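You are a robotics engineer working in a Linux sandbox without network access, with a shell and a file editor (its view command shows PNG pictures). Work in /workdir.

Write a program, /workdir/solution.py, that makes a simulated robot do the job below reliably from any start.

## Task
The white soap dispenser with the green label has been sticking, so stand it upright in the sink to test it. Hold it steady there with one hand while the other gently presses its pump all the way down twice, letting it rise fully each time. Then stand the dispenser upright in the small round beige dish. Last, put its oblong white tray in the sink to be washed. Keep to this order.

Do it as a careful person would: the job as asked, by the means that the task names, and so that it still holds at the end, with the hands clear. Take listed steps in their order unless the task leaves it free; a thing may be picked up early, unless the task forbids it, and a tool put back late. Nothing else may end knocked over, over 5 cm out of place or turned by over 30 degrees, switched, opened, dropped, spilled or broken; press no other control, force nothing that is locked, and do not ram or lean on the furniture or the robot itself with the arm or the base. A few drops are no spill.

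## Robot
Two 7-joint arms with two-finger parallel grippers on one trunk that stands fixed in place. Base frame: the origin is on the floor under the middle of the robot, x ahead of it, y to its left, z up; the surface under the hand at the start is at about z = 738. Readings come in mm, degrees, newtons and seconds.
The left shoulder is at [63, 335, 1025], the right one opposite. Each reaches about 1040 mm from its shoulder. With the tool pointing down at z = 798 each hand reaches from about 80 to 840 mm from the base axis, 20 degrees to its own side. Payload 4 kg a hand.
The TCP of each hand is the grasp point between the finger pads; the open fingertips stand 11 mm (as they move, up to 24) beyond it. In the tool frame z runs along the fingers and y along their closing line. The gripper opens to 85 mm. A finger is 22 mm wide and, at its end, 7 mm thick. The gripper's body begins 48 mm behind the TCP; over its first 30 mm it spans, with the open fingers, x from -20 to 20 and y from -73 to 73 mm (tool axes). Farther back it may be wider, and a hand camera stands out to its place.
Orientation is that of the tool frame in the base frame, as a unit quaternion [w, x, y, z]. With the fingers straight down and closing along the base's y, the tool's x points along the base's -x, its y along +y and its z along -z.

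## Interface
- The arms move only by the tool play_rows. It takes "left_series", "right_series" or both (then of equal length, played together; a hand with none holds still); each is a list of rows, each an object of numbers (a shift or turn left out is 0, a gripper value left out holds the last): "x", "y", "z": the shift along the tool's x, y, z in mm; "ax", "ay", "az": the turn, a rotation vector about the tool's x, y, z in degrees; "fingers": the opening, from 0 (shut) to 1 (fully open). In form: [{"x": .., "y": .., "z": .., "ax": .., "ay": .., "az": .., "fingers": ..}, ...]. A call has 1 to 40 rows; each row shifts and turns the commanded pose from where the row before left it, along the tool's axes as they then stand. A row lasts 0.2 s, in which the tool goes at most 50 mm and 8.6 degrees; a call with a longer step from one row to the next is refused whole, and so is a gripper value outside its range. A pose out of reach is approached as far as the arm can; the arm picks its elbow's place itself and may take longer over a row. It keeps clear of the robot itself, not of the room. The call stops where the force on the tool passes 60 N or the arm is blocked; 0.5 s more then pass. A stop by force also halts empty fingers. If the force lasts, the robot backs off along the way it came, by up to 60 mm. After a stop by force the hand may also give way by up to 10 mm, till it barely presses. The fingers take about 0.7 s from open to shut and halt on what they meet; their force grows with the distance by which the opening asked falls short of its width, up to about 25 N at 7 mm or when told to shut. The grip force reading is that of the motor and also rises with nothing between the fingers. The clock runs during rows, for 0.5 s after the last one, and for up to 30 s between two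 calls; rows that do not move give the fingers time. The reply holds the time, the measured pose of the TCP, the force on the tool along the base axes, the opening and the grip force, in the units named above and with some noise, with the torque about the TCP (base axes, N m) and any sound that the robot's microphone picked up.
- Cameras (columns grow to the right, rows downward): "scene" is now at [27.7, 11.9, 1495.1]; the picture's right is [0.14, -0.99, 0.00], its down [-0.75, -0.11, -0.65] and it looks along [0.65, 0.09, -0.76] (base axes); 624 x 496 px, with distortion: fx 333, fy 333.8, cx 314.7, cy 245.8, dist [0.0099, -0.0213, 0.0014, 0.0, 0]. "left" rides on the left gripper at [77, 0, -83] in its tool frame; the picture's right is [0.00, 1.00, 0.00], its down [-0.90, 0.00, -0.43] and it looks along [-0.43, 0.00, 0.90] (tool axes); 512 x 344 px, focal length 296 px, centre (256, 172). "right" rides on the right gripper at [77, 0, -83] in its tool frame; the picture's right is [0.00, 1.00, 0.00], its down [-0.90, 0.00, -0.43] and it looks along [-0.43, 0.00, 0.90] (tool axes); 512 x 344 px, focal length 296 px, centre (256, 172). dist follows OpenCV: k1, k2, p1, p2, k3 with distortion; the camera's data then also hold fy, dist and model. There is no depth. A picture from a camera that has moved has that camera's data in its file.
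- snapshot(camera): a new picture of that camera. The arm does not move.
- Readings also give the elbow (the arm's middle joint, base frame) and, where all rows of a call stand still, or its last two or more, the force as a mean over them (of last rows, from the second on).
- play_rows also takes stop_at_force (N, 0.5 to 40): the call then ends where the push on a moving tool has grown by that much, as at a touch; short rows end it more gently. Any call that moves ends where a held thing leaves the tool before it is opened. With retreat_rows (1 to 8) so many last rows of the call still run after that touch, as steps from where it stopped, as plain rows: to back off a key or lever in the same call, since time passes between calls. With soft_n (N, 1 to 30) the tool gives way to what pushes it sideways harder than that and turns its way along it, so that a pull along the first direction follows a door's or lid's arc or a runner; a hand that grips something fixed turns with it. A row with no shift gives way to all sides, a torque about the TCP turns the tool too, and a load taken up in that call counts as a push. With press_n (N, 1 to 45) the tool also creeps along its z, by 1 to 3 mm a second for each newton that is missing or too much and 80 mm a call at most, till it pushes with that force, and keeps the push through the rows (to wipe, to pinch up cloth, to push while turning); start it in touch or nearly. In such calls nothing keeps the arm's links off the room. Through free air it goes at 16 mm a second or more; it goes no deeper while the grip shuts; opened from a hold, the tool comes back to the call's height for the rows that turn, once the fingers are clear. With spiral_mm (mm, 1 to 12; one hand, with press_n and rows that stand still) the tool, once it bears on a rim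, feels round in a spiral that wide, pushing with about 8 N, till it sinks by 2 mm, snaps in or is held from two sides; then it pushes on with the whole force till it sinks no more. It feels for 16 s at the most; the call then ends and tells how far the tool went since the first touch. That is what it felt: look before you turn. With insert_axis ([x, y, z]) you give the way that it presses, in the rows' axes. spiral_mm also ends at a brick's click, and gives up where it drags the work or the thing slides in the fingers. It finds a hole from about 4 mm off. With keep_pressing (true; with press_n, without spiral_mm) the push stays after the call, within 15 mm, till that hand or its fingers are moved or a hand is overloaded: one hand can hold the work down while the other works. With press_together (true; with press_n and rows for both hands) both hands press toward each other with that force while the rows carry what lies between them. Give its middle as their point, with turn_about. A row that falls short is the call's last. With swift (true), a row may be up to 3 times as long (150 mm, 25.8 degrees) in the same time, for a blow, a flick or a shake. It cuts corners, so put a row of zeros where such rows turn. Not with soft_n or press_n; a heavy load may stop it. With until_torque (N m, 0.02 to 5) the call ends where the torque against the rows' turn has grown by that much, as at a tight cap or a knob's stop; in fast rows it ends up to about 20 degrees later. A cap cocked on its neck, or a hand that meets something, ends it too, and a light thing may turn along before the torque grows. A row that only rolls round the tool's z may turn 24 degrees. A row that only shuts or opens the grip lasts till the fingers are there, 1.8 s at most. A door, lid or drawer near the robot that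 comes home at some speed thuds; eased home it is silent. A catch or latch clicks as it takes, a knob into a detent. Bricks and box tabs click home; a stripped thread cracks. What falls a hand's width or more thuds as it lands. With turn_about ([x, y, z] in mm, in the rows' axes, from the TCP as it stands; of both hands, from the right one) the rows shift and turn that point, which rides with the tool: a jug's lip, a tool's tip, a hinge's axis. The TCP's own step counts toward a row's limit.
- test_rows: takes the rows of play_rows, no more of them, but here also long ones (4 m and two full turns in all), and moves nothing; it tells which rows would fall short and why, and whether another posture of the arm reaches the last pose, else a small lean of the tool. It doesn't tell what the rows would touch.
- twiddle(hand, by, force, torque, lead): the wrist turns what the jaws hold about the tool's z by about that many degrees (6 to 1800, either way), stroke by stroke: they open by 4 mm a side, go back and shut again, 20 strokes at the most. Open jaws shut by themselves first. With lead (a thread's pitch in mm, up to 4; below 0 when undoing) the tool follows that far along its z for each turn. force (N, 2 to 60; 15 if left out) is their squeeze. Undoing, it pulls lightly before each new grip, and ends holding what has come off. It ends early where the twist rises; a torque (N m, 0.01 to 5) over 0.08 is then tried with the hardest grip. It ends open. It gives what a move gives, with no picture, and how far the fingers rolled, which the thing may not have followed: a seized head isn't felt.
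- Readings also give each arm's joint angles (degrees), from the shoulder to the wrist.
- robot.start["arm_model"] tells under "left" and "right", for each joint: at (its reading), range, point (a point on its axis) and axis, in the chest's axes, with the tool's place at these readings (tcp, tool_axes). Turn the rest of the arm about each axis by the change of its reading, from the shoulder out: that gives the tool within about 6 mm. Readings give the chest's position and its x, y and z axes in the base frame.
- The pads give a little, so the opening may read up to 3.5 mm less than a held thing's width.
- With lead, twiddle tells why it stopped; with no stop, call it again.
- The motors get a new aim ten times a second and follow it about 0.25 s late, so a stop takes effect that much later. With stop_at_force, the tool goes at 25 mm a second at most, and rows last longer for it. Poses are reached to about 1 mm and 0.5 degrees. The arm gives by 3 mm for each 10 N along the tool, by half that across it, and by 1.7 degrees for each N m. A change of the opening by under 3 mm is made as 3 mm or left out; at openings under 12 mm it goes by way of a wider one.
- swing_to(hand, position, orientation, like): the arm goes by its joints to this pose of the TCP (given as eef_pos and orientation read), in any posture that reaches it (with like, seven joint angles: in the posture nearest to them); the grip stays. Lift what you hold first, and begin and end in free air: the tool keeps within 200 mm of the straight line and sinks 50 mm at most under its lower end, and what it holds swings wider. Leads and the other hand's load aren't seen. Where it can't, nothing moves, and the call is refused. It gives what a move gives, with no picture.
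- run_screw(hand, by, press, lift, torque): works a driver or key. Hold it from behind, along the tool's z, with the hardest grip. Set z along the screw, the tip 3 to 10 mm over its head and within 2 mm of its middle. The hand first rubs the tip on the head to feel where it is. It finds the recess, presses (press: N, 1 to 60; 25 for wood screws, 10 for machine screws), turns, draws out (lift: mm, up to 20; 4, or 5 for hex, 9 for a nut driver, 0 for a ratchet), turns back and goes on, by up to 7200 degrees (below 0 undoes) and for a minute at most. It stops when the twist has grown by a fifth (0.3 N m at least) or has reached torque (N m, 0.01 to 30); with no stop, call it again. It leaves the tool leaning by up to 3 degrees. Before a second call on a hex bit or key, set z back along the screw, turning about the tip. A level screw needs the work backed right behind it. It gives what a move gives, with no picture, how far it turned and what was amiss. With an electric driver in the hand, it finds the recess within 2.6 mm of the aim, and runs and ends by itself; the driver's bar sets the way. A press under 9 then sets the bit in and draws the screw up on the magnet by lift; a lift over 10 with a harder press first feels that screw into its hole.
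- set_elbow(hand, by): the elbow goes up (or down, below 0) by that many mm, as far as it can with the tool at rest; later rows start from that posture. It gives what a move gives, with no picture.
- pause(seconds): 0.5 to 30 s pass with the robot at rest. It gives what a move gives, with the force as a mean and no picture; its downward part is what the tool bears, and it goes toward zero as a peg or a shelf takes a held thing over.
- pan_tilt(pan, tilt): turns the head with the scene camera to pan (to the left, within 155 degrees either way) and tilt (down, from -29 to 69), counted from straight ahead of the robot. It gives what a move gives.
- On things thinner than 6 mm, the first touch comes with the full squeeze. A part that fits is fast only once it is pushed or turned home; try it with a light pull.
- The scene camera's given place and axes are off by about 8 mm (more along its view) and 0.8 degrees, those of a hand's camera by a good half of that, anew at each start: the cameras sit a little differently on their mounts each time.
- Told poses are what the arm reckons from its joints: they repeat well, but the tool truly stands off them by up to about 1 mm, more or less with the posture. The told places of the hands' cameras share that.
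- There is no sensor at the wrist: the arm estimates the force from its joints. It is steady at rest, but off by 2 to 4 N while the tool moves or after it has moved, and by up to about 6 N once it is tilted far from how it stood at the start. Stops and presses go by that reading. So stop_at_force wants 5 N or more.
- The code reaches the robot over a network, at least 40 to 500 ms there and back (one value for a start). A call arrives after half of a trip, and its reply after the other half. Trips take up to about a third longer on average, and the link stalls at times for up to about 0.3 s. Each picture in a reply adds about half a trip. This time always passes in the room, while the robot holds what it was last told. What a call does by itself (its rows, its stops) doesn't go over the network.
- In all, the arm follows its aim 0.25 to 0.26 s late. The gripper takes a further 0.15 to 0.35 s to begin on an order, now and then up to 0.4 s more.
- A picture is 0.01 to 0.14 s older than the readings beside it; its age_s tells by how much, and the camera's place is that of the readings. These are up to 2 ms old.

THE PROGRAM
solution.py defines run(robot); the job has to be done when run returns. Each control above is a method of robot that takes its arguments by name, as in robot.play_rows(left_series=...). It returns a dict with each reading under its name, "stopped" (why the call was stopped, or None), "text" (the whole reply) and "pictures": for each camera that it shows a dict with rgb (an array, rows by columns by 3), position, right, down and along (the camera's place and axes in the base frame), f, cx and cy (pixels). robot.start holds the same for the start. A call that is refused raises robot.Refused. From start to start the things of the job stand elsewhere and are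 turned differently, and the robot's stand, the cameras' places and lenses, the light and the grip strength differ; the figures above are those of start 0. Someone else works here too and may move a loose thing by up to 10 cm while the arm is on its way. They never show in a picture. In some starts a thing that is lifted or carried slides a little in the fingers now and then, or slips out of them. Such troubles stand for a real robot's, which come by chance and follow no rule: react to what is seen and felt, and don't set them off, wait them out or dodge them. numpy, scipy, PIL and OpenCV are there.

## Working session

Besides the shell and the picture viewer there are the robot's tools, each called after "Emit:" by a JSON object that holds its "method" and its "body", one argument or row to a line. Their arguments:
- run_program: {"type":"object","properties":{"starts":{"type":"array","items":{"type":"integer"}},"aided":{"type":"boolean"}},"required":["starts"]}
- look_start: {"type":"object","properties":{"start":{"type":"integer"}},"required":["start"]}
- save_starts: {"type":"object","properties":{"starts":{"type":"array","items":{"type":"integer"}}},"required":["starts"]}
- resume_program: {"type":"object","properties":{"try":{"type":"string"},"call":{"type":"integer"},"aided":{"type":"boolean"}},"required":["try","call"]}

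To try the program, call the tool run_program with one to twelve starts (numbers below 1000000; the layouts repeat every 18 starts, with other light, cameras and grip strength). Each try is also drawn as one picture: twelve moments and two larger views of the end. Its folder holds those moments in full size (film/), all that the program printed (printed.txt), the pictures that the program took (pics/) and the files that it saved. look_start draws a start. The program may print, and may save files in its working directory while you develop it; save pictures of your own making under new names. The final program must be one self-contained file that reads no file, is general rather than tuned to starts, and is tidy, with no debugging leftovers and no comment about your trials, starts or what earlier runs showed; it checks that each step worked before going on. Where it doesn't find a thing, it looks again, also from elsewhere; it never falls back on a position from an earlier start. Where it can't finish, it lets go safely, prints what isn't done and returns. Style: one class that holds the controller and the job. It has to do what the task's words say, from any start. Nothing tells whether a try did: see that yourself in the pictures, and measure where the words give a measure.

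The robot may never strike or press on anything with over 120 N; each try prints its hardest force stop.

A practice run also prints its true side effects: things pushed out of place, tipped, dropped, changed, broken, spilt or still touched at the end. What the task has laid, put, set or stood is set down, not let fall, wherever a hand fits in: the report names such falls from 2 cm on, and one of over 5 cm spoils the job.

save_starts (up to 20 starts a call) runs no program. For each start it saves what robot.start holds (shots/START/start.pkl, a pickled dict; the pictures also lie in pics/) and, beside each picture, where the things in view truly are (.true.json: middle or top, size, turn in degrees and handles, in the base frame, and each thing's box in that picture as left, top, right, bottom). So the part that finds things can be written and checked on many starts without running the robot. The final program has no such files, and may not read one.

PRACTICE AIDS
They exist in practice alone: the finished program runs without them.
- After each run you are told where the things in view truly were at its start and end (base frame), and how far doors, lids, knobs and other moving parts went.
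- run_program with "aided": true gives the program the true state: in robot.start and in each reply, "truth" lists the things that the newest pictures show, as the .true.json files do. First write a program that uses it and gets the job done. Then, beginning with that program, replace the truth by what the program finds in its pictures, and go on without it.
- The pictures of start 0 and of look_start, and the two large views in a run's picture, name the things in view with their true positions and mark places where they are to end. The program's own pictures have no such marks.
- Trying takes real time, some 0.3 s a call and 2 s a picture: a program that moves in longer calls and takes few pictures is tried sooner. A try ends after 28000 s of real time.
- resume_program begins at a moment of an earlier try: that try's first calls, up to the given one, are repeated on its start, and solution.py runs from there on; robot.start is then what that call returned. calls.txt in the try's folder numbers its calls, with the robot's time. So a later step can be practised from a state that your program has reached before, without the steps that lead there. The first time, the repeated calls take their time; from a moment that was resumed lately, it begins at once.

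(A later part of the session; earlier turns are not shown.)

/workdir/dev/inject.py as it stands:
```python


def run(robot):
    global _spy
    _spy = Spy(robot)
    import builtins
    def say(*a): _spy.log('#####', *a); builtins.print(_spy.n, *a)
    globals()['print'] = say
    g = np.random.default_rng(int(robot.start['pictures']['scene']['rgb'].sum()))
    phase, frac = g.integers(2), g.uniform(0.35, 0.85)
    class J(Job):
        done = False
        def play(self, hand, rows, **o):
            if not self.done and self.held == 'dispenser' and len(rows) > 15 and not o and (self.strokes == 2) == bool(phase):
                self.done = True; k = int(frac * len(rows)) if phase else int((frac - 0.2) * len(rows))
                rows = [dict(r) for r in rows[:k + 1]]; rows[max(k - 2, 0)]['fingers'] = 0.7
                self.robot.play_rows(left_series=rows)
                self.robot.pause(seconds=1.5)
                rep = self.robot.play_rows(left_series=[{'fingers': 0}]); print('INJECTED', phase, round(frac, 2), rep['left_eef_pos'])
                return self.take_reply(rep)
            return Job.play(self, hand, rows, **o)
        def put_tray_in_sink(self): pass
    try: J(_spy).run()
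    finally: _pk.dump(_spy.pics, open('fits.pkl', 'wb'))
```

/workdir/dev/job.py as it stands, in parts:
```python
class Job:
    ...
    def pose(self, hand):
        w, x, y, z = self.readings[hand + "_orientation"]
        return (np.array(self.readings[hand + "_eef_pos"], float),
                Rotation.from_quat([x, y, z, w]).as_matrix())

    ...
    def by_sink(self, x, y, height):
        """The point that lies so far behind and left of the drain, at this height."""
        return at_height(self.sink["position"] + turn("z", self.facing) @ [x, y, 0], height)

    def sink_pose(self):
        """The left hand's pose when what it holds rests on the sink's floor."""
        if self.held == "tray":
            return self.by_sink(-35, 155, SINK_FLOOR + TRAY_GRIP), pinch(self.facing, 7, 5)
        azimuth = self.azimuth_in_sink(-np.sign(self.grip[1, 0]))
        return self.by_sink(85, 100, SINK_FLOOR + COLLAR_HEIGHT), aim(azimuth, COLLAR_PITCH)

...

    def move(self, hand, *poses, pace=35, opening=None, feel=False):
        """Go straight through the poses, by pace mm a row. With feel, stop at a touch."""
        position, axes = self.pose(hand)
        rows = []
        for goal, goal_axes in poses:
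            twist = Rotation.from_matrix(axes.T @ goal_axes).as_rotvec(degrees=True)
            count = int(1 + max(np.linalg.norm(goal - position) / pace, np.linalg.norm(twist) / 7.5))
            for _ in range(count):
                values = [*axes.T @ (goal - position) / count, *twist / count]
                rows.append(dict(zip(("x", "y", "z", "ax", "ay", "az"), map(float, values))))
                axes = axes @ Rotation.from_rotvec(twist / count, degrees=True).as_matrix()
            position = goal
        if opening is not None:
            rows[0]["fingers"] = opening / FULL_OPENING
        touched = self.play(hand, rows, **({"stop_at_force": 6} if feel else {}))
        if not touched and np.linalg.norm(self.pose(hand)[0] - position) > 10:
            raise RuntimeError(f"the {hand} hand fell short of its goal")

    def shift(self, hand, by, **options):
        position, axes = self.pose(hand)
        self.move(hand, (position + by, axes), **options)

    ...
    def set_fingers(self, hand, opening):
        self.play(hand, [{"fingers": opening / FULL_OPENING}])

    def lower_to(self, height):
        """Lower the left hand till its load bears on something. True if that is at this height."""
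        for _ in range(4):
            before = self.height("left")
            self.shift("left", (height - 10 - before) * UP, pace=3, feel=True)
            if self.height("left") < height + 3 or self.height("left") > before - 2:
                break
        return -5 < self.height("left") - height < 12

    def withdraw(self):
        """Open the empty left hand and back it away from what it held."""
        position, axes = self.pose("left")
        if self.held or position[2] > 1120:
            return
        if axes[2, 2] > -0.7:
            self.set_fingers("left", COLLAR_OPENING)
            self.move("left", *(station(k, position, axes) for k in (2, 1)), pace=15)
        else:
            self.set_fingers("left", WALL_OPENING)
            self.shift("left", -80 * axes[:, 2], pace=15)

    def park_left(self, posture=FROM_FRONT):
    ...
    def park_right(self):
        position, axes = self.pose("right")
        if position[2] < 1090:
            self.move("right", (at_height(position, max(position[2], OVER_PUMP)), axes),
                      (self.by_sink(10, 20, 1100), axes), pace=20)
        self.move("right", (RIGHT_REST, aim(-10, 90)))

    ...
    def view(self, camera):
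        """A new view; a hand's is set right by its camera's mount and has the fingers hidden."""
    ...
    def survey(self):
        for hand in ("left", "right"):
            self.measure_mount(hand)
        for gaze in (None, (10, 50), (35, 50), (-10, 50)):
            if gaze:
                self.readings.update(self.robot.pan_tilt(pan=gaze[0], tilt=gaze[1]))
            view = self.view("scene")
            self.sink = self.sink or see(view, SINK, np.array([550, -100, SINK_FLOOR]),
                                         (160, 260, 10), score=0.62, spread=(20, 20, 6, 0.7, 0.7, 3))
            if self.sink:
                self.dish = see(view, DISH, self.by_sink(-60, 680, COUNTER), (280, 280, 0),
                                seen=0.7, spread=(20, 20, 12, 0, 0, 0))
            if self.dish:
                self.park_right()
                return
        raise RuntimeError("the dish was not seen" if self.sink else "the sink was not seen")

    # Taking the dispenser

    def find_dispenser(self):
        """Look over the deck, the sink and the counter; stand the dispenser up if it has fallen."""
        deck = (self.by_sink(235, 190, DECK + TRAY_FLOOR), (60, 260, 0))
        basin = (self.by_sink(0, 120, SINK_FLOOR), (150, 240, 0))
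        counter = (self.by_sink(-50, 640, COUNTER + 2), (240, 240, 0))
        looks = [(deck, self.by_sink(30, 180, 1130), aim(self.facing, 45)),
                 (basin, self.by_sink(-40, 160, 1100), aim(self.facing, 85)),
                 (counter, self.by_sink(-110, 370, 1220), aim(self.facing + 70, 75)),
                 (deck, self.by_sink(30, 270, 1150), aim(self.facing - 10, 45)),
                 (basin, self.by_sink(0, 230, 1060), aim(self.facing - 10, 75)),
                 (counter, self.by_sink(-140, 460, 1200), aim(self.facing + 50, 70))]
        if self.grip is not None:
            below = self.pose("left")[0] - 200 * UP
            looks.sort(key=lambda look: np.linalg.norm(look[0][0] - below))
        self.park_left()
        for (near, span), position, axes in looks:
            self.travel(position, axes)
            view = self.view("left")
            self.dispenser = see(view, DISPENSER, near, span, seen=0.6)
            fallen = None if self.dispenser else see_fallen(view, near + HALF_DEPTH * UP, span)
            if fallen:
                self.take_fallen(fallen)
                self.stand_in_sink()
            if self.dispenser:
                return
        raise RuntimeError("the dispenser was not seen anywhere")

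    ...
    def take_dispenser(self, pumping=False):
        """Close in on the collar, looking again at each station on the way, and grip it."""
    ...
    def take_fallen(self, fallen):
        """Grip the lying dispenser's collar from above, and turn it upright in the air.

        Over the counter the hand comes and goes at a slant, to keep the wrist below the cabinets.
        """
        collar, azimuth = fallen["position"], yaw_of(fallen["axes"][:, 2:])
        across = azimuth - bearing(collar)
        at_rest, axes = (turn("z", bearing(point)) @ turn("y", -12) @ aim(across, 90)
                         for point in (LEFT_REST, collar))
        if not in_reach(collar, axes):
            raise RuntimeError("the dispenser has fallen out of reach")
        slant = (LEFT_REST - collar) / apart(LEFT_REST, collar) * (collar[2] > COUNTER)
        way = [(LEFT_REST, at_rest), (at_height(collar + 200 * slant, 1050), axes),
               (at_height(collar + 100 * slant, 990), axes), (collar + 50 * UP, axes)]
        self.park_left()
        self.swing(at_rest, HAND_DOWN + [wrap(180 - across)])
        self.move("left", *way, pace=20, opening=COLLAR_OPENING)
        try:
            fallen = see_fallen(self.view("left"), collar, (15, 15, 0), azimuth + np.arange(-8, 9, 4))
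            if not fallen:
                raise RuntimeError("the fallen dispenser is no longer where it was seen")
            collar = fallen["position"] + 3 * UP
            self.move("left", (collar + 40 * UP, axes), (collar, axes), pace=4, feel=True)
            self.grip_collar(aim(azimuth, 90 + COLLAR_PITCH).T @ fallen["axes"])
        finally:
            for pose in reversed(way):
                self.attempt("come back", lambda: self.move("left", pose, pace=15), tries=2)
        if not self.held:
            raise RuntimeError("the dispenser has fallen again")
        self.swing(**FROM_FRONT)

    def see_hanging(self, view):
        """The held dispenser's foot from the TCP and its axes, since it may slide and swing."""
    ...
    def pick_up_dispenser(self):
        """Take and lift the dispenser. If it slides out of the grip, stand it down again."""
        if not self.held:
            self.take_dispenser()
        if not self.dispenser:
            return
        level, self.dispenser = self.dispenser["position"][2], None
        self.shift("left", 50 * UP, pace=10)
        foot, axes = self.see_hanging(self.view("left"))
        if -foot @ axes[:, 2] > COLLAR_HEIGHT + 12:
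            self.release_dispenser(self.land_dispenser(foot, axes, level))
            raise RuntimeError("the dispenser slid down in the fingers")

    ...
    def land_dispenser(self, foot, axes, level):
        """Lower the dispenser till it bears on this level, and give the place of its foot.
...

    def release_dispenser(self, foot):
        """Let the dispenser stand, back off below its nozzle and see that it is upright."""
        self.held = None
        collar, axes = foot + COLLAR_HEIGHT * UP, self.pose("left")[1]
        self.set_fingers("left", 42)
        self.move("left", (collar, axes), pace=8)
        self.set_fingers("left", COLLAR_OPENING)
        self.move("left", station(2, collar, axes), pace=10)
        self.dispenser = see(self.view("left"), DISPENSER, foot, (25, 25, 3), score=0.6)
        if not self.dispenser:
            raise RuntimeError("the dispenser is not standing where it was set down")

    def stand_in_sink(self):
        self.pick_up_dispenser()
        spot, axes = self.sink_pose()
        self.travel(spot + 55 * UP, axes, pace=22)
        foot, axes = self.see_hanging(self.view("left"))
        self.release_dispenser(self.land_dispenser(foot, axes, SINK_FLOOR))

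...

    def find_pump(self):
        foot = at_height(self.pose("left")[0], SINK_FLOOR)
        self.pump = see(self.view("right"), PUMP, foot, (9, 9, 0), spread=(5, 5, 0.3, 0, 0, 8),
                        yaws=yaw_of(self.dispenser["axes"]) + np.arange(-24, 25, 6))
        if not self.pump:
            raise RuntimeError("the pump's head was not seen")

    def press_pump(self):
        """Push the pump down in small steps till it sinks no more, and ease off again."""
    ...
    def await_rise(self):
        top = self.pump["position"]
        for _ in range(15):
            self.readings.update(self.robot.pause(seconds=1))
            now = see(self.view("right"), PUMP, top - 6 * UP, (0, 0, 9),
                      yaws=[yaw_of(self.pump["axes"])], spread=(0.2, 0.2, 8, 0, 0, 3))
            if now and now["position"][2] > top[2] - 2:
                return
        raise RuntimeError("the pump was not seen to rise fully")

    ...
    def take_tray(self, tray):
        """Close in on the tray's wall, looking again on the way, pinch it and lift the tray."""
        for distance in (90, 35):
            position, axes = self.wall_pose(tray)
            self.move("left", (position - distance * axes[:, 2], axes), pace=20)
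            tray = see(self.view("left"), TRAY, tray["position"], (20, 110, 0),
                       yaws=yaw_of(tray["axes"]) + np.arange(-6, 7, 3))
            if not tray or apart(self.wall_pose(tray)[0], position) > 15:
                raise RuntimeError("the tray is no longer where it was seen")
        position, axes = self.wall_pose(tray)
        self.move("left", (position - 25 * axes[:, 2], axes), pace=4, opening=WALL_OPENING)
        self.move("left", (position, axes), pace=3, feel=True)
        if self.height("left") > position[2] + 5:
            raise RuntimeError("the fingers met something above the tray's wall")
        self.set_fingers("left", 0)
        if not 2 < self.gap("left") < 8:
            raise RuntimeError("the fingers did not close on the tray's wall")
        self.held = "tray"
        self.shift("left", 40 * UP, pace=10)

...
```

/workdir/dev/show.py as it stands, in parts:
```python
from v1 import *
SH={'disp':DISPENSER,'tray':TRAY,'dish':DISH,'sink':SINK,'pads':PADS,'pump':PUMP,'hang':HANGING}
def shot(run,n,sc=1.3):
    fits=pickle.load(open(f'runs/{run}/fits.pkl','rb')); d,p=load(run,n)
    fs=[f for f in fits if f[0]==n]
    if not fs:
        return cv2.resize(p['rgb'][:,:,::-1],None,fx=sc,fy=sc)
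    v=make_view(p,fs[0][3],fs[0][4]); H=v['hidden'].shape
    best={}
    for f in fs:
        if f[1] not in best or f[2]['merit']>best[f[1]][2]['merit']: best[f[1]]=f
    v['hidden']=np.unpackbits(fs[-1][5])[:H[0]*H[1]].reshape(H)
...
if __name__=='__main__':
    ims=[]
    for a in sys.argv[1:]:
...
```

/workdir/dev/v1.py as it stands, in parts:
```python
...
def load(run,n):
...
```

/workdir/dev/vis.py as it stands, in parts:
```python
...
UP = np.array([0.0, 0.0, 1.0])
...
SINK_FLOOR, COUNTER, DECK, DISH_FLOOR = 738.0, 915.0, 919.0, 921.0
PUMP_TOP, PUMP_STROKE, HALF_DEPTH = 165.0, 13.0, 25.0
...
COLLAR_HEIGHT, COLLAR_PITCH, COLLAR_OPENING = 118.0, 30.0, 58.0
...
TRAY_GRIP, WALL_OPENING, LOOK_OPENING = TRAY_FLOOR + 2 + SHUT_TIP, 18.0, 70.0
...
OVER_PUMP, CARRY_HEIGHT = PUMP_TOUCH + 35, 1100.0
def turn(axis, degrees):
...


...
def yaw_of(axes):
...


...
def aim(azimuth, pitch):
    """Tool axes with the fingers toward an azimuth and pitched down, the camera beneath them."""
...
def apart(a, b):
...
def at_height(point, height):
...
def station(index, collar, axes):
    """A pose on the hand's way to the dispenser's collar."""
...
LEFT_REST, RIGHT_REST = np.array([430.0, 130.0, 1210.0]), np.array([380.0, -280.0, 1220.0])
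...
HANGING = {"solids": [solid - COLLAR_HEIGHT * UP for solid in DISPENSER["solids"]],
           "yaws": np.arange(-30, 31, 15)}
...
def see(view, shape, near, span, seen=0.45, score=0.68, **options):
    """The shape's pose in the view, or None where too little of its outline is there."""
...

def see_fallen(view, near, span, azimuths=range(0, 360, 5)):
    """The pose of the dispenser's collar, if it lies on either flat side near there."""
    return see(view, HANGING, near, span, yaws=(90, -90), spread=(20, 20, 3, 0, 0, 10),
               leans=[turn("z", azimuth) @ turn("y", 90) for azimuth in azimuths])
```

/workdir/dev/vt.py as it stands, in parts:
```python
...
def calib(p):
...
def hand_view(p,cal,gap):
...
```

```bash
cd /workdir; python3 - <<'E'
s=open('dev/job.py').read()
def rep(a,b):
    global s
    assert s.count(a)==1,(s.count(a),a); s=s.replace(a,b)
rep('tries=6','tries=10')
rep('''pace=35, opening=None, feel=False):
        """Go straight through the poses, by pace mm a row. With feel, stop at a touch."""''','''pace=35, opening=None, feel=None):
        """Go straight through the poses, by pace mm a row. Stop at a touch of feel newtons."""''')
rep('''{"stop_at_force": 6} if feel''','''{"stop_at_force": feel} if feel''')
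rep('''* UP, pace=3, feel=True)''','''* UP, pace=3, feel=6)''')
rep('''(position, axes), pace=3, feel=True)''','''(position, axes), pace=3, feel=6)''')
rep('''(collar, axes), pace=4, feel=True)''','''(collar, axes), pace=4, feel=15)''')
rep('''        if self.held or position[2] > 1120:
            return
        if axes[2, 2] > -0.7:
            self.set_fingers("left", COLLAR_OPENING)
            self.move("left", *(station(k, position, axes) for k in (2, 1)), pace=15)
        else:
            self.set_fingers("left", WALL_OPENING)
            self.shift("left", -80 * axes[:, 2], pace=15)
''','''        from_above = axes[2, 2] < -0.7
        if self.held or position[2] > (1020 if from_above else 1120):
            return
        if from_above:
            self.set_fingers("left", WALL_OPENING)
            self.shift("left", -70 * axes[:, 2], pace=15)
        else:
            self.set_fingers("left", COLLAR_OPENING)
            self.move("left", *(station(k, position, axes) for k in (2, 1)), pace=15)
''')
rep('''            fallen = None if self.dispenser else see_fallen(view, near + HALF_DEPTH * UP, span)
            if fallen:
                self.take_fallen(fallen)
                self.stand_in_sink()
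''','''            if not self.dispenser and near[2] < DECK:
                fallen = see_fallen(view, near + HALF_DEPTH * UP, span)
                if fallen:
                    self.take_fallen(fallen)
                    self.stand_in_sink()
''')
rep('''        Over the counter the hand comes and goes at a slant, to keep the wrist below the cabinets.''','''        The hand comes and goes at a slant, which keeps the wrist below the wall cabinets.''')
rep('''(LEFT_REST - collar) / apart(LEFT_REST, collar) * (collar[2] > COUNTER)''','''(LEFT_REST - collar) / max(apart(LEFT_REST, collar), 200)''')
rep('''            fallen = see_fallen(self.view("left"), collar, (15, 15, 0), azimuth + np.arange(-8, 9, 4))
''','''            fallen = see_fallen(self.view("left"), collar, (15, 15, 9), azimuth + np.arange(-8, 9, 4),
                                dips=(0, 8), score=0.6)
''')
rep('''    def release_dispenser(self, foot):''','''    def centre_and_land(self, level):
        """Land the dispenser with its foot where the hand now is, however it hangs."""
        foot, axes = self.see_hanging(self.view("left"))
        self.shift("left", -at_height(foot, 0), pace=8)
        return self.land_dispenser(foot, axes, level)

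    def release_dispenser(self, foot):''')
rep('''        foot, axes = self.see_hanging(self.view("left"))
        self.release_dispenser(self.land_dispenser(foot, axes, SINK_FLOOR))
''','''        self.release_dispenser(self.centre_and_land(SINK_FLOOR))
''')
rep('''        foot, axes = self.see_hanging(self.view("left"))
        self.move("left", (over - at_height(foot, 0), aim(azimuth, COLLAR_PITCH)), pace=8)
        foot = self.land_dispenser(foot, axes, DISH_FLOOR)
''','''        foot = self.centre_and_land(DISH_FLOOR)
''')
a=s.index('        if not self.held:\n            self.take_dispenser(pumping=True)'); b=s.index('    def find_pump')
s=s[:a]+'''        self.park_right()
        if not self.held:
            self.take_dispenser(pumping=True)
        if not self.dispenser or np.linalg.norm(self.pose("left")[0] - self.sink_pose()[0]) > 30:
            self.pump = None
            self.stand_in_sink()
            self.take_dispenser(pumping=True)
        over, axes = at_height(self.pose("left")[0], OVER_PUMP), aim(self.facing - 170, 90)
        self.move("right", (self.by_sink(10, 20, 1100), axes), opening=0)
        self.move("right", (over, axes), pace=15)
        if self.pump:
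            self.await_rise()
        else:
            self.find_pump()
        while self.strokes < 2:
            self.press_pump()
            self.strokes += 1
            self.move("right", (over, axes), pace=8)
            self.await_rise()
        self.park_right()
        self.held = None
        self.set_fingers("left", COLLAR_OPENING)

'''+s[b:]
rep('''PUMP, foot, (9, 9, 0), spread=(5, 5, 0.3, 0, 0, 8),
                        yaws''','''PUMP, foot, (9, 9, 0), score=0.55,
                        spread=(5, 5, 0.3, 0, 0, 8),
                        yaws''')
rep('''top - 6 * UP, (0, 0, 9),
''','''top - 6 * UP, (0, 0, 9), score=0.55,
''')
open('dev/job.py','w').write(s)
s=open('dev/vis.py').read()
a=s.index('def see_fallen')
s=s[:a]+'''def see_fallen(view, near, span, azimuths=range(0, 360, 5), dips=(0,), **options):
    """The pose of the dispenser's collar, if it lies on either flat side near there."""
    leans = [turn("z", azimuth) @ turn("y", 90 + dip) for azimuth in azimuths for dip in dips]
    return see(view, HANGING, near, span, yaws=(90, -90), spread=(20, 20, 5, 3, 3, 10), leans=leans,
               **options)
'''
open('dev/vis.py','w').write(s)
s=open('dev/inject.py').read()
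s=s.replace("if not self.done and self.held","if not self.done and hand == 'left' and self.held")
open('dev/inject.py','w').write(s)
E
cat > /tmp/t.py <<'E'
import sys; sys.path.insert(0,'dev')
from v1 import *
for run,ns in (('026_start25',(27,34)),('026_start19',(31,38)),('026_start26',(31,38)),('026_start24',(31,)),('026_start21',(151,157)),('025_start42',(7,12))):
    cal=calib(load(run,3 if run[:3]=='025' else 1)[1]); prev=None
    for n in ns:
        d,p=load(run,n); v,P,R=hand_view(p,cal,d['read']['left_finger_gap']); t=d['truth']['soap dispenser']; t0=time.time()
        if prev is None or run=='026_start21': f=see_fallen(v,np.array([520,-40,763.]) if run[:3]=='026' else np.array([500,480,942.]),(150,240,0),score=0)
        else: f=see_fallen(v,prev['position'],(15,15,9),yaw_of(prev['axes'][:,2:])+np.arange(-8,9,4),dips=(0,8),score=0)
        prev=f
        print(run,n,(f['position']-50*f['axes'][:,2]-t['centre']).round(1),'tilt %.0f/%d %.2f %.2f %.0fs'%(np.degrees(np.arccos(f['axes'][2,2])),t['tilt'],f['score'],f['seen'],time.time()-t0))
E
head -20 dev/v1.py; python3 /tmp/t.py
```

```text
from vt import *
def load(run,n):
    d=pickle.load(open(f'runs/{run}/s{n:03d}.pkl','rb')); p=d['pic']; p['rgb']=cv2.imdecode(p['rgb'],1); return d,p
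if __name__=='__main__':
    ims=[]
    for run,n in (('009_start0',12),('009_start0',17),('009_start0',33),('009_start7',17)):
        try: d,p=load(run,n)
        except Exception as e: print(e); continue
        print(run,n,d['truth']['soap dispenser'], d['read']['left_eef_pos'], d['read']['left_finger_gap'])
        ims.append(cv2.resize(p['rgb'][::-1,::-1,::-1],None,fx=1.6,fy=1.6,interpolation=cv2.INTER_CUBIC))
    mont(ims,2,'view/a.png')
026_start25 27 [ 1.5 -1.5  1.8] tilt 93/97 0.88 1.00 10s
026_start25 34 [ 1.  -0.5  0.7] tilt 97/97 0.90 0.62 0s
026_start19 31 [-1.4  0.9 -2.2] tilt 91/90 0.81 0.96 11s
026_start19 38 [-0.2  0.8  0.6] tilt 91/90 0.87 0.58 1s
026_start26 31 [-1.3  0.5  1.7] tilt 91/90 0.79 0.74 12s
026_start26 38 [-0.2  0.1  0.6] tilt 91/90 0.83 0.70 0s
026_start24 31 [-0.9  0.2  0.6] tilt 92/96 0.83 1.00 19s
026_start21 151 [-50.5 -97.8 -46. ] tilt 90/36 0.48 1.00 10sTraceback (most recent call last):
  File "/tmp/t.py", line 10, in <module>
    print(run,n,(f['position']-50*f['axes'][:,2]-t['centre']).round(1),'tilt %.0f/%d %.2f %.2f %.0fs'%(np.degrees(np.arccos(f['axes'][2,2])),t['tilt'],f['score'],f['seen'],time.time()-t0))
                 ~^^^^^^^^^^^^
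TypeError: 'NoneType' object is not subscriptable
```

```bash
cd /workdir; cat dev/vis.py dev/job.py dev/dbg.py dev/inject.py > solution.py; python3 -c "import solution"; cp dev/job.py dev/job_027.py; cp dev/vis.py dev/vis_027.py
```

```text
(no output)
```

Emit:
{"method": "run_program", "body": {
  "starts": [18,19,21,23,24,25,26],
  "aided": true
}}

```text
start 18: the program ran to its end; ended at 366 s after 170 calls; force stops 0; side effects: sink soap is still touched; sink soap was dropped, not set down; soap dispenser was let fall 23 cm into its place; picture: runs/027_start18/film.png
truly, at the start (base frame, mm): soap dispenser middle [750.0, 75.0, 991.0], turned -90.0 degrees; kitchen sink top [512.0, -160.0, 738.0], turned 0.0 degrees; soap dispenser pump middle [750.0, 85.0, 1081.0], slid to -0.0 (shut 0.0, open 13.0); spoon dish middle [421.0, 497.0, 929.0], turned -145.0 degrees; soap tray middle [750.0, 30.0, 928.0], turned 0.0 degrees; faucet spout middle [683.0, -289.0, 1228.0], turned to 60.0 degrees (shut 0.0, open 60.0)
truly, at the end (base frame, mm): soap dispenser middle [590.0, -55.0, 872.0], turned -124.0 degrees; kitchen sink top [512.0, -160.0, 738.0], turned 0.0 degrees; soap dispenser pump middle [618.0, -56.0, 958.0], slid to -0.0 (shut 0.0, open 13.0); spoon dish middle [420.0, 476.0, 929.0], turned -141.0 degrees; soap tray middle [750.0, 30.0, 928.0], turned 0.0 degrees; faucet lever middle [740.0, -283.0, 998.0], turned to 0.0 degrees (shut 0.0, open 45.0); faucet spout middle [683.0, -289.0, 1228.0], turned to 60.0 degrees (shut 0.0, open 60.0); sink stopper middle [750.0, 205.0, 933.0], turned 0.0 degrees; left tip-out tray middle [247.0, 88.0, 747.0], turned to -0.0 degrees (shut 0.0, open 40.0)
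truly, parts that move: soap dispenser pump slides from 0 (shut) to 13 (open) mm: -0 at the start, -0 to 13 on the way, -0 at the end; faucet spout turns from 0 (shut) to 60 (open) degrees: 60 at the start, 60 to 60 on the way, 60 at the end; faucet lever turns from 0 (shut) to 45 (open) degrees: 0 at the start, 0 to 0 on the way, 0 at the end; sink window left crank turns from 0 (shut) to 720 (open) degrees: 0 at the start, 0 to 0 on the way, 0 at the end; left tip-out tray turns from 0 (shut) to 40 (open) degrees: -0 at the start, -0 to -0 on the way, -0 at the end; right tip-out tray turns from 0 (shut) to 40 (open) degrees: -0 at the start, -0 to -0 on the way, -0 at the end
85 INJECTED 1 0.35 [585.5, -20.3, 1100.0]
85 Trying to stand the dispenser in the dish: the dispenser slipped out of the fingers.
106 Trying to stand the dispenser in the dish: it found no way there; nothing moved.
117 Trying to stand the dispenser in the dish: stopped in row 15 (left hand): the arm was blocked (forearm on something outside); the commanded pose is now the measured one.
124 Trying to stand the dispenser in the dish: stopped in row 8 (left hand): the arm was blocked (forearm on something outside); the commanded pose is now the measured one.
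131 Trying to stand the dispenser in the dish: stopped in row 9 (left hand): the arm was blocked (forearm on something outside); the commanded pose is now the measured one.
138 Trying to stand the dispenser in the dish: stopped in row 9 (left hand): the arm was blocked (forearm on something outside); the commanded pose is now the measured one.
145 Trying to stand the dispenser in the dish: stopped in row 9 (left hand): the arm was blocked (forearm on something outside); the commanded pose is now the measured one.
152 Trying to stand the dispenser in the dish: stopped in row 8 (left hand): the arm was blocked (forearm on something outside); the commanded pose is now the measured one.
159 Trying to stand the dispenser in the dish: stopped in row 7 (left hand): the arm was blocked (forearm on something outside); the commanded pose is now the measured one.
166 Trying to stand the dispenser in the dish: stopped in row 7 (left hand): the arm was blocked (forearm on something outside); the commanded pose is now the measured one.
168 Trying to set down what is held: stopped in row 39 (left hand): the arm was blocked (forearm on something outside); the commanded pose is now the measured one.
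169 Trying to set down what is held: stopped in row 3 (left hand): the arm was blocked (forearm on something outside); the commanded pose is now the measured one.
169 Not done: stand the dispenser in the dish; put the tray in the sink; take the left hand clear.

start 19: the program ran to its end; ended at 381 s after 178 calls; force stops 0; side effects: none; picture: runs/027_start19/film.png
truly, at the start (base frame, mm): soap dispenser middle [800.0, 75.0, 991.0], turned -90.0 degrees; kitchen sink top [562.0, -160.0, 738.0], turned 0.0 degrees; soap dispenser pump middle [800.0, 85.0, 1081.0], slid to -0.0 (shut 0.0, open 13.0); spoon dish middle [401.0, 488.0, 929.0], turned -82.0 degrees; soap tray middle [800.0, 30.0, 928.0], turned 0.0 degrees; faucet spout middle [733.0, -289.0, 1228.0], turned to 60.0 degrees (shut 0.0, open 60.0)
truly, at the end (base frame, mm): soap dispenser middle [400.0, 490.0, 990.0], turned 179.0 degrees; kitchen sink top [562.0, -160.0, 738.0], turned 0.0 degrees; soap dispenser pump middle [410.0, 489.0, 1079.0], slid to -0.0 (shut 0.0, open 13.0); spoon dish middle [400.0, 488.0, 929.0], turned -82.0 degrees; soap tray middle [799.0, 32.0, 928.0], turned 0.0 degrees; faucet spout middle [733.0, -289.0, 1228.0], turned to 60.0 degrees (shut 0.0, open 60.0); dish brush middle [745.0, 376.0, 1039.0], turned -135.0 degrees
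truly, parts that move: soap dispenser pump slides from 0 (shut) to 13 (open) mm: -0 at the start, -0 to 13 on the way, -0 at the end; faucet spout turns from 0 (shut) to 60 (open) degrees: 60 at the start, 60 to 60 on the way, 60 at the end; faucet lever turns from 0 (shut) to 45 (open) degrees: 0 at the start, 0 to 0 on the way, 0 at the end; sink window left crank turns from 0 (shut) to 720 (open) degrees: 0 at the start, 0 to 0 on the way, 0 at the end; left tip-out tray turns from 0 (shut) to 40 (open) degrees: -0 at the start, -0 to -0 on the way, -0 at the end; right tip-out tray turns from 0 (shut) to 40 (open) degrees: -0 at the start, -0 to -0 on the way, -0 at the end
25 Trying to stand the dispenser in the sink: the dispenser slid down in the fingers.
100 INJECTED 1 0.69 [511.8, 192.3, 1099.0]
100 Trying to stand the dispenser in the dish: the dispenser slipped out of the fingers.
119 Trying to come back: the dispenser slipped out of the fingers.
122 Trying to stand the dispenser in the dish: the dispenser has fallen again.
178 The job is done.

start 21: the program ran to its end; ended at 888 s after 214 calls; force stops 0; side effects: sink soap tipped; sink soap was dropped, not set down; soap dispenser was let fall 21 cm into its place; picture: runs/027_start21/film.png
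truly, at the start (base frame, mm): soap dispenser middle [800.0, 75.0, 991.0], turned -90.0 degrees; kitchen sink top [562.0, -160.0, 738.0], turned 0.0 degrees; soap dispenser pump middle [800.0, 85.0, 1081.0], slid to -0.0 (shut 0.0, open 13.0); spoon dish middle [351.0, 421.0, 929.0], turned -82.0 degrees; soap tray middle [800.0, 30.0, 928.0], turned 0.0 degrees; faucet spout middle [733.0, -289.0, 1228.0], turned to 60.0 degrees (shut 0.0, open 60.0)
truly, at the end (base frame, mm): soap dispenser middle [605.0, 80.0, 776.0], turned -164.0 degrees; kitchen sink top [562.0, -160.0, 738.0], turned 0.0 degrees; soap dispenser pump middle [642.0, -2.0, 785.0], slid to -0.0 (shut 0.0, open 13.0); spoon dish middle [351.0, 421.0, 929.0], turned -82.0 degrees; soap tray middle [800.0, 30.0, 928.0], turned 0.0 degrees; dish brush middle [745.0, 376.0, 1039.0], turned -135.0 degrees; faucet spout middle [733.0, -289.0, 1228.0], turned to 60.0 degrees (shut 0.0, open 60.0); stoneware mug middle [643.0, 519.0, 1441.0], turned -8.0 degrees; bottle brush middle [801.0, 364.0, 1037.0], turned 41.0 degrees; stoneware crock middle [775.0, 390.0, 986.0], turned 0.0 degrees
truly, parts that move: soap dispenser pump slides from 0 (shut) to 13 (open) mm: -0 at the start, -0 to 13 on the way, -0 at the end; faucet spout turns from 0 (shut) to 60 (open) degrees: 60 at the start, 60 to 60 on the way, 60 at the end; faucet lever turns from 0 (shut) to 45 (open) degrees: 0 at the start, 0 to 0 on the way, 0 at the end; sink window left crank turns from 0 (shut) to 720 (open) degrees: 0 at the start, 0 to 0 on the way, 0 at the end; left tip-out tray turns from 0 (shut) to 40 (open) degrees: -0 at the start, -0 to -0 on the way, -0 at the end
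85 INJECTED 1 0.61 [533.8, 119.1, 1099.0]
85 Trying to stand the dispenser in the dish: the dispenser slipped out of the fingers.
101 Trying to stand the dispenser in the dish: the dispenser was not seen anywhere.
115 Trying to stand the dispenser in the dish: the dispenser was not seen anywhere.
129 Trying to stand the dispenser in the dish: the dispenser was not seen anywhere.
143 Trying to stand the dispenser in the dish: the dispenser was not seen anywhere.
157 Trying to stand the dispenser in the dish: the dispenser was not seen anywhere.
171 Trying to stand the dispenser in the dish: the dispenser was not seen anywhere.
185 Trying to stand the dispenser in the dish: the dispenser was not seen anywhere.
199 Trying to stand the dispenser in the dish: the dispenser was not seen anywhere.
213 Trying to stand the dispenser in the dish: the dispenser was not seen anywhere.
214 Not done: stand the dispenser in the dish; put the tray in the sink; take the left hand clear.

start 23: the program ran to its end; ended at 384 s after 177 calls; force stops 0; side effects: sink soap is still touched; pressed on sink rim with the arm or base; picture: runs/027_start23/film.png
truly, at the start (base frame, mm): soap dispenser middle [800.0, 75.0, 991.0], turned -90.0 degrees; kitchen sink top [562.0, -160.0, 738.0], turned 0.0 degrees; soap dispenser pump middle [800.0, 85.0, 1081.0], slid to -0.0 (shut 0.0, open 13.0); spoon dish middle [400.0, 428.0, 929.0], turned -171.0 degrees; soap tray middle [800.0, 30.0, 928.0], turned 0.0 degrees; faucet spout middle [733.0, -289.0, 1228.0], turned to 60.0 degrees (shut 0.0, open 60.0)
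truly, at the end (base frame, mm): soap dispenser middle [659.0, -63.0, 867.0], turned -125.0 degrees; kitchen sink top [562.0, -160.0, 738.0], turned 0.0 degrees; soap dispenser pump middle [660.0, -52.0, 956.0], slid to -0.0 (shut 0.0, open 13.0); spoon dish middle [400.0, 428.0, 929.0], turned -171.0 degrees; soap tray middle [800.0, 30.0, 928.0], turned 0.0 degrees; faucet lever middle [790.0, -283.0, 998.0], turned to 0.0 degrees (shut 0.0, open 45.0); sink stopper middle [800.0, 205.0, 933.0], turned 0.0 degrees; faucet spout middle [733.0, -289.0, 1228.0], turned to 60.0 degrees (shut 0.0, open 60.0); left tip-out tray middle [297.0, 88.0, 747.0], turned to -0.0 degrees (shut 0.0, open 40.0)
truly, parts that move: soap dispenser pump slides from 0 (shut) to 13 (open) mm: -0 at the start, -0 to 13 on the way, -0 at the end; faucet spout turns from 0 (shut) to 60 (open) degrees: 60 at the start, 60 to 60 on the way, 60 at the end; faucet lever turns from 0 (shut) to 45 (open) degrees: 0 at the start, 0 to 0 on the way, 0 at the end; sink window left crank turns from 0 (shut) to 720 (open) degrees: 0 at the start, 0 to 0 on the way, 0 at the end; left tip-out tray turns from 0 (shut) to 40 (open) degrees: -0 at the start, -0 to -0 on the way, -0 at the end; right tip-out tray turns from 0 (shut) to 40 (open) degrees: -0 at the start, -0 to -0 on the way, -0 at the end
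84 INJECTED 1 0.53 [569.7, 62.7, 1100.1]
84 Trying to stand the dispenser in the dish: the dispenser slipped out of the fingers.
101 Trying to stand the dispenser in the dish: it found no way there; nothing moved.
110 Trying to stand the dispenser in the dish: the dispenser did not come down at the right height.
119 Trying to stand the dispenser in the dish: the dispenser did not come down at the right height.
128 Trying to stand the dispenser in the dish: the dispenser did not come down at the right height.
137 Trying to stand the dispenser in the dish: the dispenser did not come down at the right height.
146 Trying to stand the dispenser in the dish: the dispenser did not come down at the right height.
155 Trying to stand the dispenser in the dish: the dispenser did not come down at the right height.
164 Trying to stand the dispenser in the dish: the dispenser did not come down at the right height.
173 Trying to stand the dispenser in the dish: the dispenser did not come down at the right height.
175 Trying to set down what is held: stopped in row 36 (left hand): the arm was blocked (forearm on something outside); the commanded pose is now the measured one.
176 Trying to set down what is held: the left hand fell short of its goal.
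176 Not done: stand the dispenser in the dish; put the tray in the sink; take the left hand clear.

start 24: the program ran to its end; ended at 200 s after 114 calls; force stops 0; side effects: none; picture: runs/027_start24/film.png
truly, at the start (base frame, mm): soap dispenser middle [800.0, 75.0, 991.0], turned -90.0 degrees; kitchen sink top [562.0, -160.0, 738.0], turned 0.0 degrees; soap dispenser pump middle [800.0, 85.0, 1081.0], slid to -0.0 (shut 0.0, open 13.0); spoon dish middle [502.0, 617.0, 929.0], turned -103.0 degrees; soap tray middle [800.0, 30.0, 928.0], turned 0.0 degrees; faucet spout middle [733.0, -289.0, 1228.0], turned to 60.0 degrees (shut 0.0, open 60.0)
truly, at the end (base frame, mm): soap dispenser middle [501.0, 618.0, 990.0], turned -27.0 degrees; kitchen sink top [562.0, -160.0, 738.0], turned 0.0 degrees; soap dispenser pump middle [492.0, 623.0, 1079.0], slid to -0.0 (shut 0.0, open 13.0); spoon dish middle [502.0, 617.0, 929.0], turned -103.0 degrees; soap tray middle [800.0, 30.0, 928.0], turned 0.0 degrees; faucet spout middle [733.0, -289.0, 1228.0], turned to 60.0 degrees (shut 0.0, open 60.0); dish brush middle [745.0, 376.0, 1039.0], turned -135.0 degrees
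truly, parts that move: soap dispenser pump slides from 0 (shut) to 13 (open) mm: -0 at the start, -0 to 13 on the way, -0 at the end; faucet spout turns from 0 (shut) to 60 (open) degrees: 60 at the start, 60 to 60 on the way, 60 at the end; faucet lever turns from 0 (shut) to 45 (open) degrees: 0 at the start, 0 to 0 on the way, 0 at the end; sink window left crank turns from 0 (shut) to 720 (open) degrees: 0 at the start, 0 to 0 on the way, 0 at the end; left tip-out tray turns from 0 (shut) to 40 (open) degrees: -0 at the start, -0 to -0 on the way, -0 at the end; right tip-out tray turns from 0 (shut) to 40 (open) degrees: -0 at the start, -0 to -0 on the way, -0 at the end; drinking water lever turns from 0 (shut) to 60 (open) degrees: 0 at the start, 0 to 0 on the way, 0 at the end
81 INJECTED 1 0.69 [572.6, 253.9, 1098.7]
81 Trying to stand the dispenser in the dish: the dispenser slipped out of the fingers.
114 The job is done.

start 25: the program ran to its end; ended at 697 s after 237 calls; force stops 0; side effects: sink soap tipped; sink soap was dropped, not set down; soap dispenser was let fall 23 cm into its place; picture: runs/027_start25/film.png
truly, at the start (base frame, mm): soap dispenser middle [735.0, -32.0, 991.0], turned 90.0 degrees; kitchen sink top [512.0, -160.0, 738.0], turned 0.0 degrees; soap dispenser pump middle [735.0, -42.0, 1081.0], slid to -0.0 (shut 0.0, open 13.0); spoon dish middle [422.0, 324.0, 929.0], turned -77.0 degrees; soap tray middle [735.0, 13.0, 928.0], turned -180.0 degrees; faucet spout middle [683.0, -289.0, 1228.0], turned to 60.0 degrees (shut 0.0, open 60.0)
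truly, at the end (base frame, mm): soap dispenser middle [523.0, 147.0, 762.0], turned -83.0 degrees; kitchen sink top [512.0, -160.0, 738.0], turned 0.0 degrees; soap dispenser pump middle [432.0, 147.0, 761.0], slid to -0.0 (shut 0.0, open 13.0); spoon dish middle [422.0, 324.0, 929.0], turned -77.0 degrees; soap tray middle [735.0, 13.0, 928.0], turned -180.0 degrees; faucet spout middle [683.0, -289.0, 1228.0], turned to 60.0 degrees (shut 0.0, open 60.0); dish brush middle [695.0, 376.0, 1039.0], turned -135.0 degrees; faucet lever middle [740.0, -283.0, 998.0], turned to 0.0 degrees (shut 0.0, open 45.0); pothos cutting middle [825.0, 141.0, 1340.0], turned 0.0 degrees; sink stopper middle [750.0, 205.0, 933.0], turned 0.0 degrees
truly, parts that move: soap dispenser pump slides from 0 (shut) to 13 (open) mm: -0 at the start, -0 to 13 on the way, -0 at the end; faucet spout turns from 0 (shut) to 60 (open) degrees: 60 at the start, 60 to 60 on the way, 60 at the end; faucet lever turns from 0 (shut) to 45 (open) degrees: 0 at the start, 0 to 0 on the way, 0 at the end; sink window left crank turns from 0 (shut) to 720 (open) degrees: 0 at the start, 0 to 0 on the way, 0 at the end; left tip-out tray turns from 0 (shut) to 40 (open) degrees: -0 at the start, -0 to -0 on the way, -0 at the end; right tip-out tray turns from 0 (shut) to 40 (open) degrees: -0 at the start, -0 to -0 on the way, -0 at the end
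83 INJECTED 1 0.78 [480.5, 113.9, 1099.0]
83 Trying to stand the dispenser in the dish: the dispenser slipped out of the fingers.
99 Trying to come back: the left hand fell short of its goal.
102 Trying to stand the dispenser in the dish: the fingers did not close on the dispenser's collar.
116 Trying to come back: the left hand fell short of its goal.
119 Trying to stand the dispenser in the dish: the fingers did not close on the dispenser's collar.
135 Trying to stand the dispenser in the dish: the fingers did not close on the dispenser's collar.
149 Trying to come back: the left hand fell short of its goal.
152 Trying to stand the dispenser in the dish: the fingers did not close on the dispenser's collar.
168 Trying to stand the dispenser in the dish: the fingers did not close on the dispenser's collar.
182 Trying to come back: the left hand fell short of its goal.
185 Trying to stand the dispenser in the dish: the fingers did not close on the dispenser's collar.
199 Trying to come back: the left hand fell short of its goal.
202 Trying to stand the dispenser in the dish: the fingers did not close on the dispenser's collar.
216 Trying to come back: the left hand fell short of its goal.
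219 Trying to stand the dispenser in the dish: the fingers did not close on the dispenser's collar.
233 Trying to come back: the left hand fell short of its goal.
236 Trying to stand the dispenser in the dish: the fingers did not close on the dispenser's collar.
237 Not done: stand the dispenser in the dish; put the tray in the sink; take the left hand clear.

start 26: the program ran to its end; ended at 250 s after 125 calls; force stops 0; side effects: none; picture: runs/027_start26/film.png
truly, at the start (base frame, mm): soap dispenser middle [790.0, -89.0, 991.0], turned 85.0 degrees; kitchen sink top [562.0, -160.0, 738.0], turned 0.0 degrees; soap dispenser pump middle [789.0, -99.0, 1081.0], slid to -0.0 (shut 0.0, open 13.0); spoon dish middle [371.0, 371.0, 929.0], turned -78.0 degrees; soap tray middle [794.0, -44.0, 928.0], turned 175.0 degrees; faucet spout middle [733.0, -289.0, 1228.0], turned to 60.0 degrees (shut 0.0, open 60.0)
truly, at the end (base frame, mm): soap dispenser middle [371.0, 371.0, 990.0], turned -19.0 degrees; kitchen sink top [562.0, -160.0, 738.0], turned 0.0 degrees; soap dispenser pump middle [362.0, 374.0, 1079.0], slid to -0.0 (shut 0.0, open 13.0); spoon dish middle [371.0, 371.0, 929.0], turned -78.0 degrees; soap tray middle [794.0, -44.0, 928.0], turned 175.0 degrees; faucet spout middle [733.0, -289.0, 1228.0], turned to 60.0 degrees (shut 0.0, open 60.0); dish brush middle [745.0, 376.0, 1039.0], turned -135.0 degrees
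truly, parts that move: soap dispenser pump slides from 0 (shut) to 13 (open) mm: -0 at the start, -0 to 13 on the way, -0 at the end; faucet spout turns from 0 (shut) to 60 (open) degrees: 60 at the start, 60 to 60 on the way, 60 at the end; faucet lever turns from 0 (shut) to 45 (open) degrees: 0 at the start, 0 to 0 on the way, 0 at the end; left tip-out tray turns from 0 (shut) to 40 (open) degrees: -0 at the start, -0 to -0 on the way, -0 at the end; right tip-out tray turns from 0 (shut) to 40 (open) degrees: -0 at the start, -0 to -0 on the way, -0 at the end
21 INJECTED 0 0.43 [707.5, -79.3, 1099.9]
21 Trying to stand the dispenser in the sink: the dispenser slipped out of the fingers.
42 Trying to stand the dispenser in the sink: it found no way there; nothing moved.
124 The job is done.
```

```bash
cd /workdir; echo == 18; sed -n '/^9[4-9] /,/^117 /p' runs/027_start18/log.txt | cut -c1-150 | grep -v "snap left" | head -26; echo == 25;  sed -n '/^8[89] /,/^103 /p' runs/027_start25/log.txt | cut -c1-170 | grep -v "snap left"; echo == 21;  sed -n '/^8[89] /,/^102 /p' runs/027_start21/log.txt | cut -c1-170 | grep SEE; n=$(awk '/INJECTED/{f=1} f&&/snap/{print $1}' runs/027_start21/log.txt | head -6 | tr '\n' ',' | sed 's/,$//'); echo $n; python3 dev/show.py 027_start21:$(echo $n | cut -d, -f3,5,6) 027_start25:95
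```

```text
== 18
94 play l 8 142.3 [472.8, -0.7, 1099.7] F [0.7, 1.1, 0.0] gap 58.0 q [37, 28, -7, 60, 7, 89, 137]  
   SEE disp 95 [515.6, -164.9, 737.9] tilt 0 yaw -80 score 0.57 seen 1.00 ERR [-112.4, -123.9, 2.9] yaw -74 tilt 90
   SEE hang 95 [622.7, -92.6, 762.8] tilt 89 yaw -6 score 0.87 seen 1.00 ERR [0.1, -1.9, 0.4] yaw -0 tilt 90 slid -72
96 play l 7 156.6 [430.0, 130.4, 1209.7] F [2.2, -0.9, -1.1] gap 58.0 q [36, -3, -6, 87, 20, 74, 136]  
97 swin l 0 157.4 [429.9, 129.9, 1209.7] F [2.4, -0.2, -0.7] gap 58.0 q [36, -2, -6, 86, 20, 74, 136]  
98 swin l 0 171.1 [430.5, 130.3, 1209.6] F [0.9, 1.4, -2.6] gap 58.0 q [32, 7, 4, 70, -1, 91, -119]  
99 play l 28 177.3 [621.2, -94.6, 813.4] F [0.6, -0.6, -1.4] gap 58.0 q [37, 58, -1, 58, 0, 52, -121]  
   SEE hang 100 [621.6, -91.6, 763.0] tilt 91 yaw -6 score 0.84 seen 0.59 ERR [-1.0, -0.9, 1.5] yaw -0 tilt 90 slid 2
101 play l 14 181.2 [621.7, -91.2, 765.3] F [1.1, 0.4, -1.2] gap 58.0 q [36, 61, 0, 60, 0, 47, -120]  
102 play l 1 183.5 [621.7, -91.5, 766.5] F [0.5, 0.6, 1.3] gap 30.4 q [37, 61, 0, 60, 0, 47, -120]  
103 play l 4 184.9 [622.6, -92.1, 812.3] F [2.0, -0.1, -4.9] gap 30.4 q [37, 58, 0, 58, 0, 53, -120]  
104 play l 14 188.4 [557.5, -17.5, 989.9] F [0.8, -0.4, -5.4] gap 30.4 q [35, 34, 1, 70, -1, 64, -118]  
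105 play l 8 190.6 [490.8, 58.5, 1050.9] F [2.7, -1.1, -6.2] gap 30.4 q [30, 19, -1, 83, 0, 65, -115]  
106 play l 13 193.8 [430.0, 129.4, 1209.5] F [2.1, -0.2, -5.3] gap 30.4 q [29, 7, 1, 70, 0, 91, -120]  
##### Trying to stand the dispenser in the dish: it found no way there; nothing moved.
107 play l 22 202.1 [446.4, 346.0, 1100.7] F [3.3, -1.9, -2.7] gap 30.4 q [68, 79, 146, 110, -54, 90, -175]  
   SEE hang 108 [445.2, 345.5, 1097.8] tilt 47 yaw 137 score 0.94 seen 0.32 ERR [-1.7, -1.4, -0.1] yaw -3 tilt 47 slid 3
   SEE dish 108 [420.7, 495.6, 914.8] tilt 0 yaw 0 score 0.92 seen 0.32 ERR [-0.3, -1.4, -0.2] yaw -35 tilt 0
109 play l 9 206.6 [414.0, 208.9, 1100.5] F [4.4, 1.8, -2.7] gap 30.4 q [86, 81, 151, 111, -55, 94, -172]  
   SEE hang 110 [413.2, 208.9, 1097.5] tilt 47 yaw 117 score 0.93 seen 0.32 ERR [-2.2, -1.3, 0.6] yaw -3 tilt 48 slid 3
   SEE dish 110 [420.4, 495.4, 915.1] tilt 0 yaw 0 score 0.93 seen 0.89 ERR [-0.6, -1.6, 0.1] yaw -35 tilt 0
111 play l 9 211.0 [454.8, 354.9, 1099.5] F [3.4, -2.0, -1.0] gap 30.4 q [67, 78, 145, 111, -56, 87, -174]  
   SEE hang 112 [454.2, 355.0, 1096.4] tilt 44 yaw 134 score 0.95 seen 0.32 ERR [-2.1, -0.8, 0.3] yaw -5 tilt 44 slid 2
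   SEE dish 112 [420.7, 495.7, 915.0] tilt 0 yaw 0 score 0.86 seen 0.45 ERR [-0.3, -1.3, -0.0] yaw -35 tilt 0
113 play l 8 215.2 [420.3, 495.7, 1100.3] F [4.1, -1.2, -1.2] gap 30.4 q [52, 87, 145, 119, -58, 74, -175]  
   SEE hang 114 [420.0, 497.0, 1097.5] tilt 29 yaw 153 score 0.90 seen 0.33 ERR [-0.9, -1.6, -0.2] yaw -4 tilt 29 slid 2
== 25
88 play l 7 138.8 [469.7, 1.5, 1099.3] F [-1.7, -0.7, 0.2] gap 58.3 q [36, 28, -9, 61, 8, 88, 137]  
   SEE disp 89 [517.3, -163.8, 737.9] tilt 0 yaw -87 score 0.51 seen 1.00 ERR [-5.7, -310.8, 2.9] yaw 176 tilt 90
   SEE hang 89 [475.4, 142.0, 761.3] tilt 91 yaw 96 score 0.76 seen 1.00 ERR [2.1, 0.5, -0.1] yaw -1 tilt 90 slid 17
90 play l 6 150.4 [430.8, 131.6, 1210.3] F [-0.5, -0.8, -0.7] gap 58.3 q [33, -3, -8, 87, 20, 73, 137]  
91 swin l 0 151.3 [429.5, 129.7, 1210.3] F [0.8, -0.3, 1.4] gap 58.3 q [34, -2, -8, 86, 20, 74, 136]  
92 swin l 0 160.5 [430.1, 130.3, 1209.9] F [-1.6, 0.6, 1.3] gap 58.3 q [29, 7, 1, 70, 0, 91, -30]  
93 play l 24 165.9 [474.6, 135.8, 814.0] F [-1.8, -8.7, 5.8] gap 58.3 q [28, 32, 2, 115, 0, 21, -32]  
   SEE hang 94 [474.0, 141.4, 762.3] tilt 91 yaw 97 score 0.91 seen 0.66 ERR [0.7, 0.1, 1.4] yaw -0 tilt 90 slid -1
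95 play l 14 168.2 [474.6, 136.1, 810.2] F [-2.5, -2.1, 0.8] gap 58.3 q [29, 33, 4, 115, 0, 21, -33]  4 (left hand): the force on the tool changed by as much 
96 play l 1 170.1 [475.1, 136.5, 810.7] F [-1.3, 0.7, 0.6] gap 0.0 q [28, 33, 3, 115, 0, 20, -32]  
97 play l 1 171.8 [475.0, 136.2, 810.5] F [-0.7, -0.3, 0.4] gap 58.3 q [28, 33, 3, 115, 0, 20, -32]  
98 play l 1 172.6 [474.5, 134.8, 811.7] F [-3.4, -13.3, -2.1] gap 58.0 q [27, 32, 2, 115, -1, 20, -31]  
99 play l 12 175.7 [454.3, 146.1, 990.7] F [-1.8, -0.9, -0.7] gap 58.3 q [24, 12, 0, 104, -1, 51, -30]  
##### Trying to come back: the left hand fell short of its goal.
100 play l 1 176.5 [453.4, 135.7, 989.2] F [0.4, 0.0, -0.2] gap 58.3 q [26, 13, 0, 104, 0, 51, -33]  
101 play l 5 178.2 [429.8, 130.0, 1051.2] F [-1.5, -0.3, -0.8] gap 58.3 q [28, 8, -1, 98, 1, 62, -36]  
102 play l 11 181.0 [430.8, 130.1, 1208.5] F [-3.0, 0.6, 1.8] gap 58.3 q [27, 7, -1, 70, 0, 91, -30]  
##### Trying to stand the dispenser in the dish: the fingers did not close on the dispenser's collar.
103 play l 13 184.3 [430.8, 130.1, 1210.0] F [-3.0, -1.5, 1.1] gap 58.3 q [36, 9, 5, 67, 4, 95, -120]  
== 21
   SEE disp 91 [568.0, -159.5, 737.9] tilt 0 yaw -69 score 0.57 seen 1.00 ERR [-37.0, -239.5, 3.9] yaw -85 tilt 91
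   SEE disp 93 [578.9, -152.2, 738.1] tilt 0 yaw 126 score 0.51 seen 0.84 ERR [-26.1, -232.2, 4.1] yaw 110 tilt 91
   SEE disp 95 [840.6, -228.4, 923.4] tilt 0 yaw -16 score 0.47 seen 1.00 ERR [235.6, -308.4, 189.4] yaw -32 tilt 91
   SEE disp 97 [787.6, -187.4, 923.0] tilt 0 yaw -43 score 0.52 seen 1.00 ERR [182.6, -267.4, 189.0] yaw -59 tilt 91
   SEE disp 99 [712.1, 615.5, 916.9] tilt 0 yaw 37 score 0.58 seen 0.86 ERR [107.1, 535.5, 182.9] yaw 21 tilt 91
   SEE disp 101 [718.9, 607.1, 917.2] tilt 0 yaw -137 score 0.52 seen 1.00 ERR [113.9, 527.1, 183.2] yaw -153 tilt 91
91,93,95,97,99,101Traceback (most recent call last):
  File "/workdir/dev/show.py", line 18, in <module>
    ims+=[shot(run,int(n)) for n in ns.split(',')]
          ~~~~^^^^^^^^^^^^
  File "/workdir/dev/show.py", line 4, in shot
    fits=pickle.load(open(f'runs/{run}/fits.pkl','rb')); d,p=load(run,n)
                                                             ~~~~^^^^^^^
  File "/workdir/dev/v1.py", line 3, in load
    d=pickle.load(open(f'runs/{run}/s{n:03d}.pkl','rb')); p=d['pic']; p['rgb']=cv2.imdecode(p['rgb'],1); return d,p
                  ~~~~^^^^^^^^^^^^^^^^^^^^^^^^^^^^^^^^^
FileNotFoundError: [Errno 2] No such file or directory: 'runs/027_start25/s095.pkl'
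```

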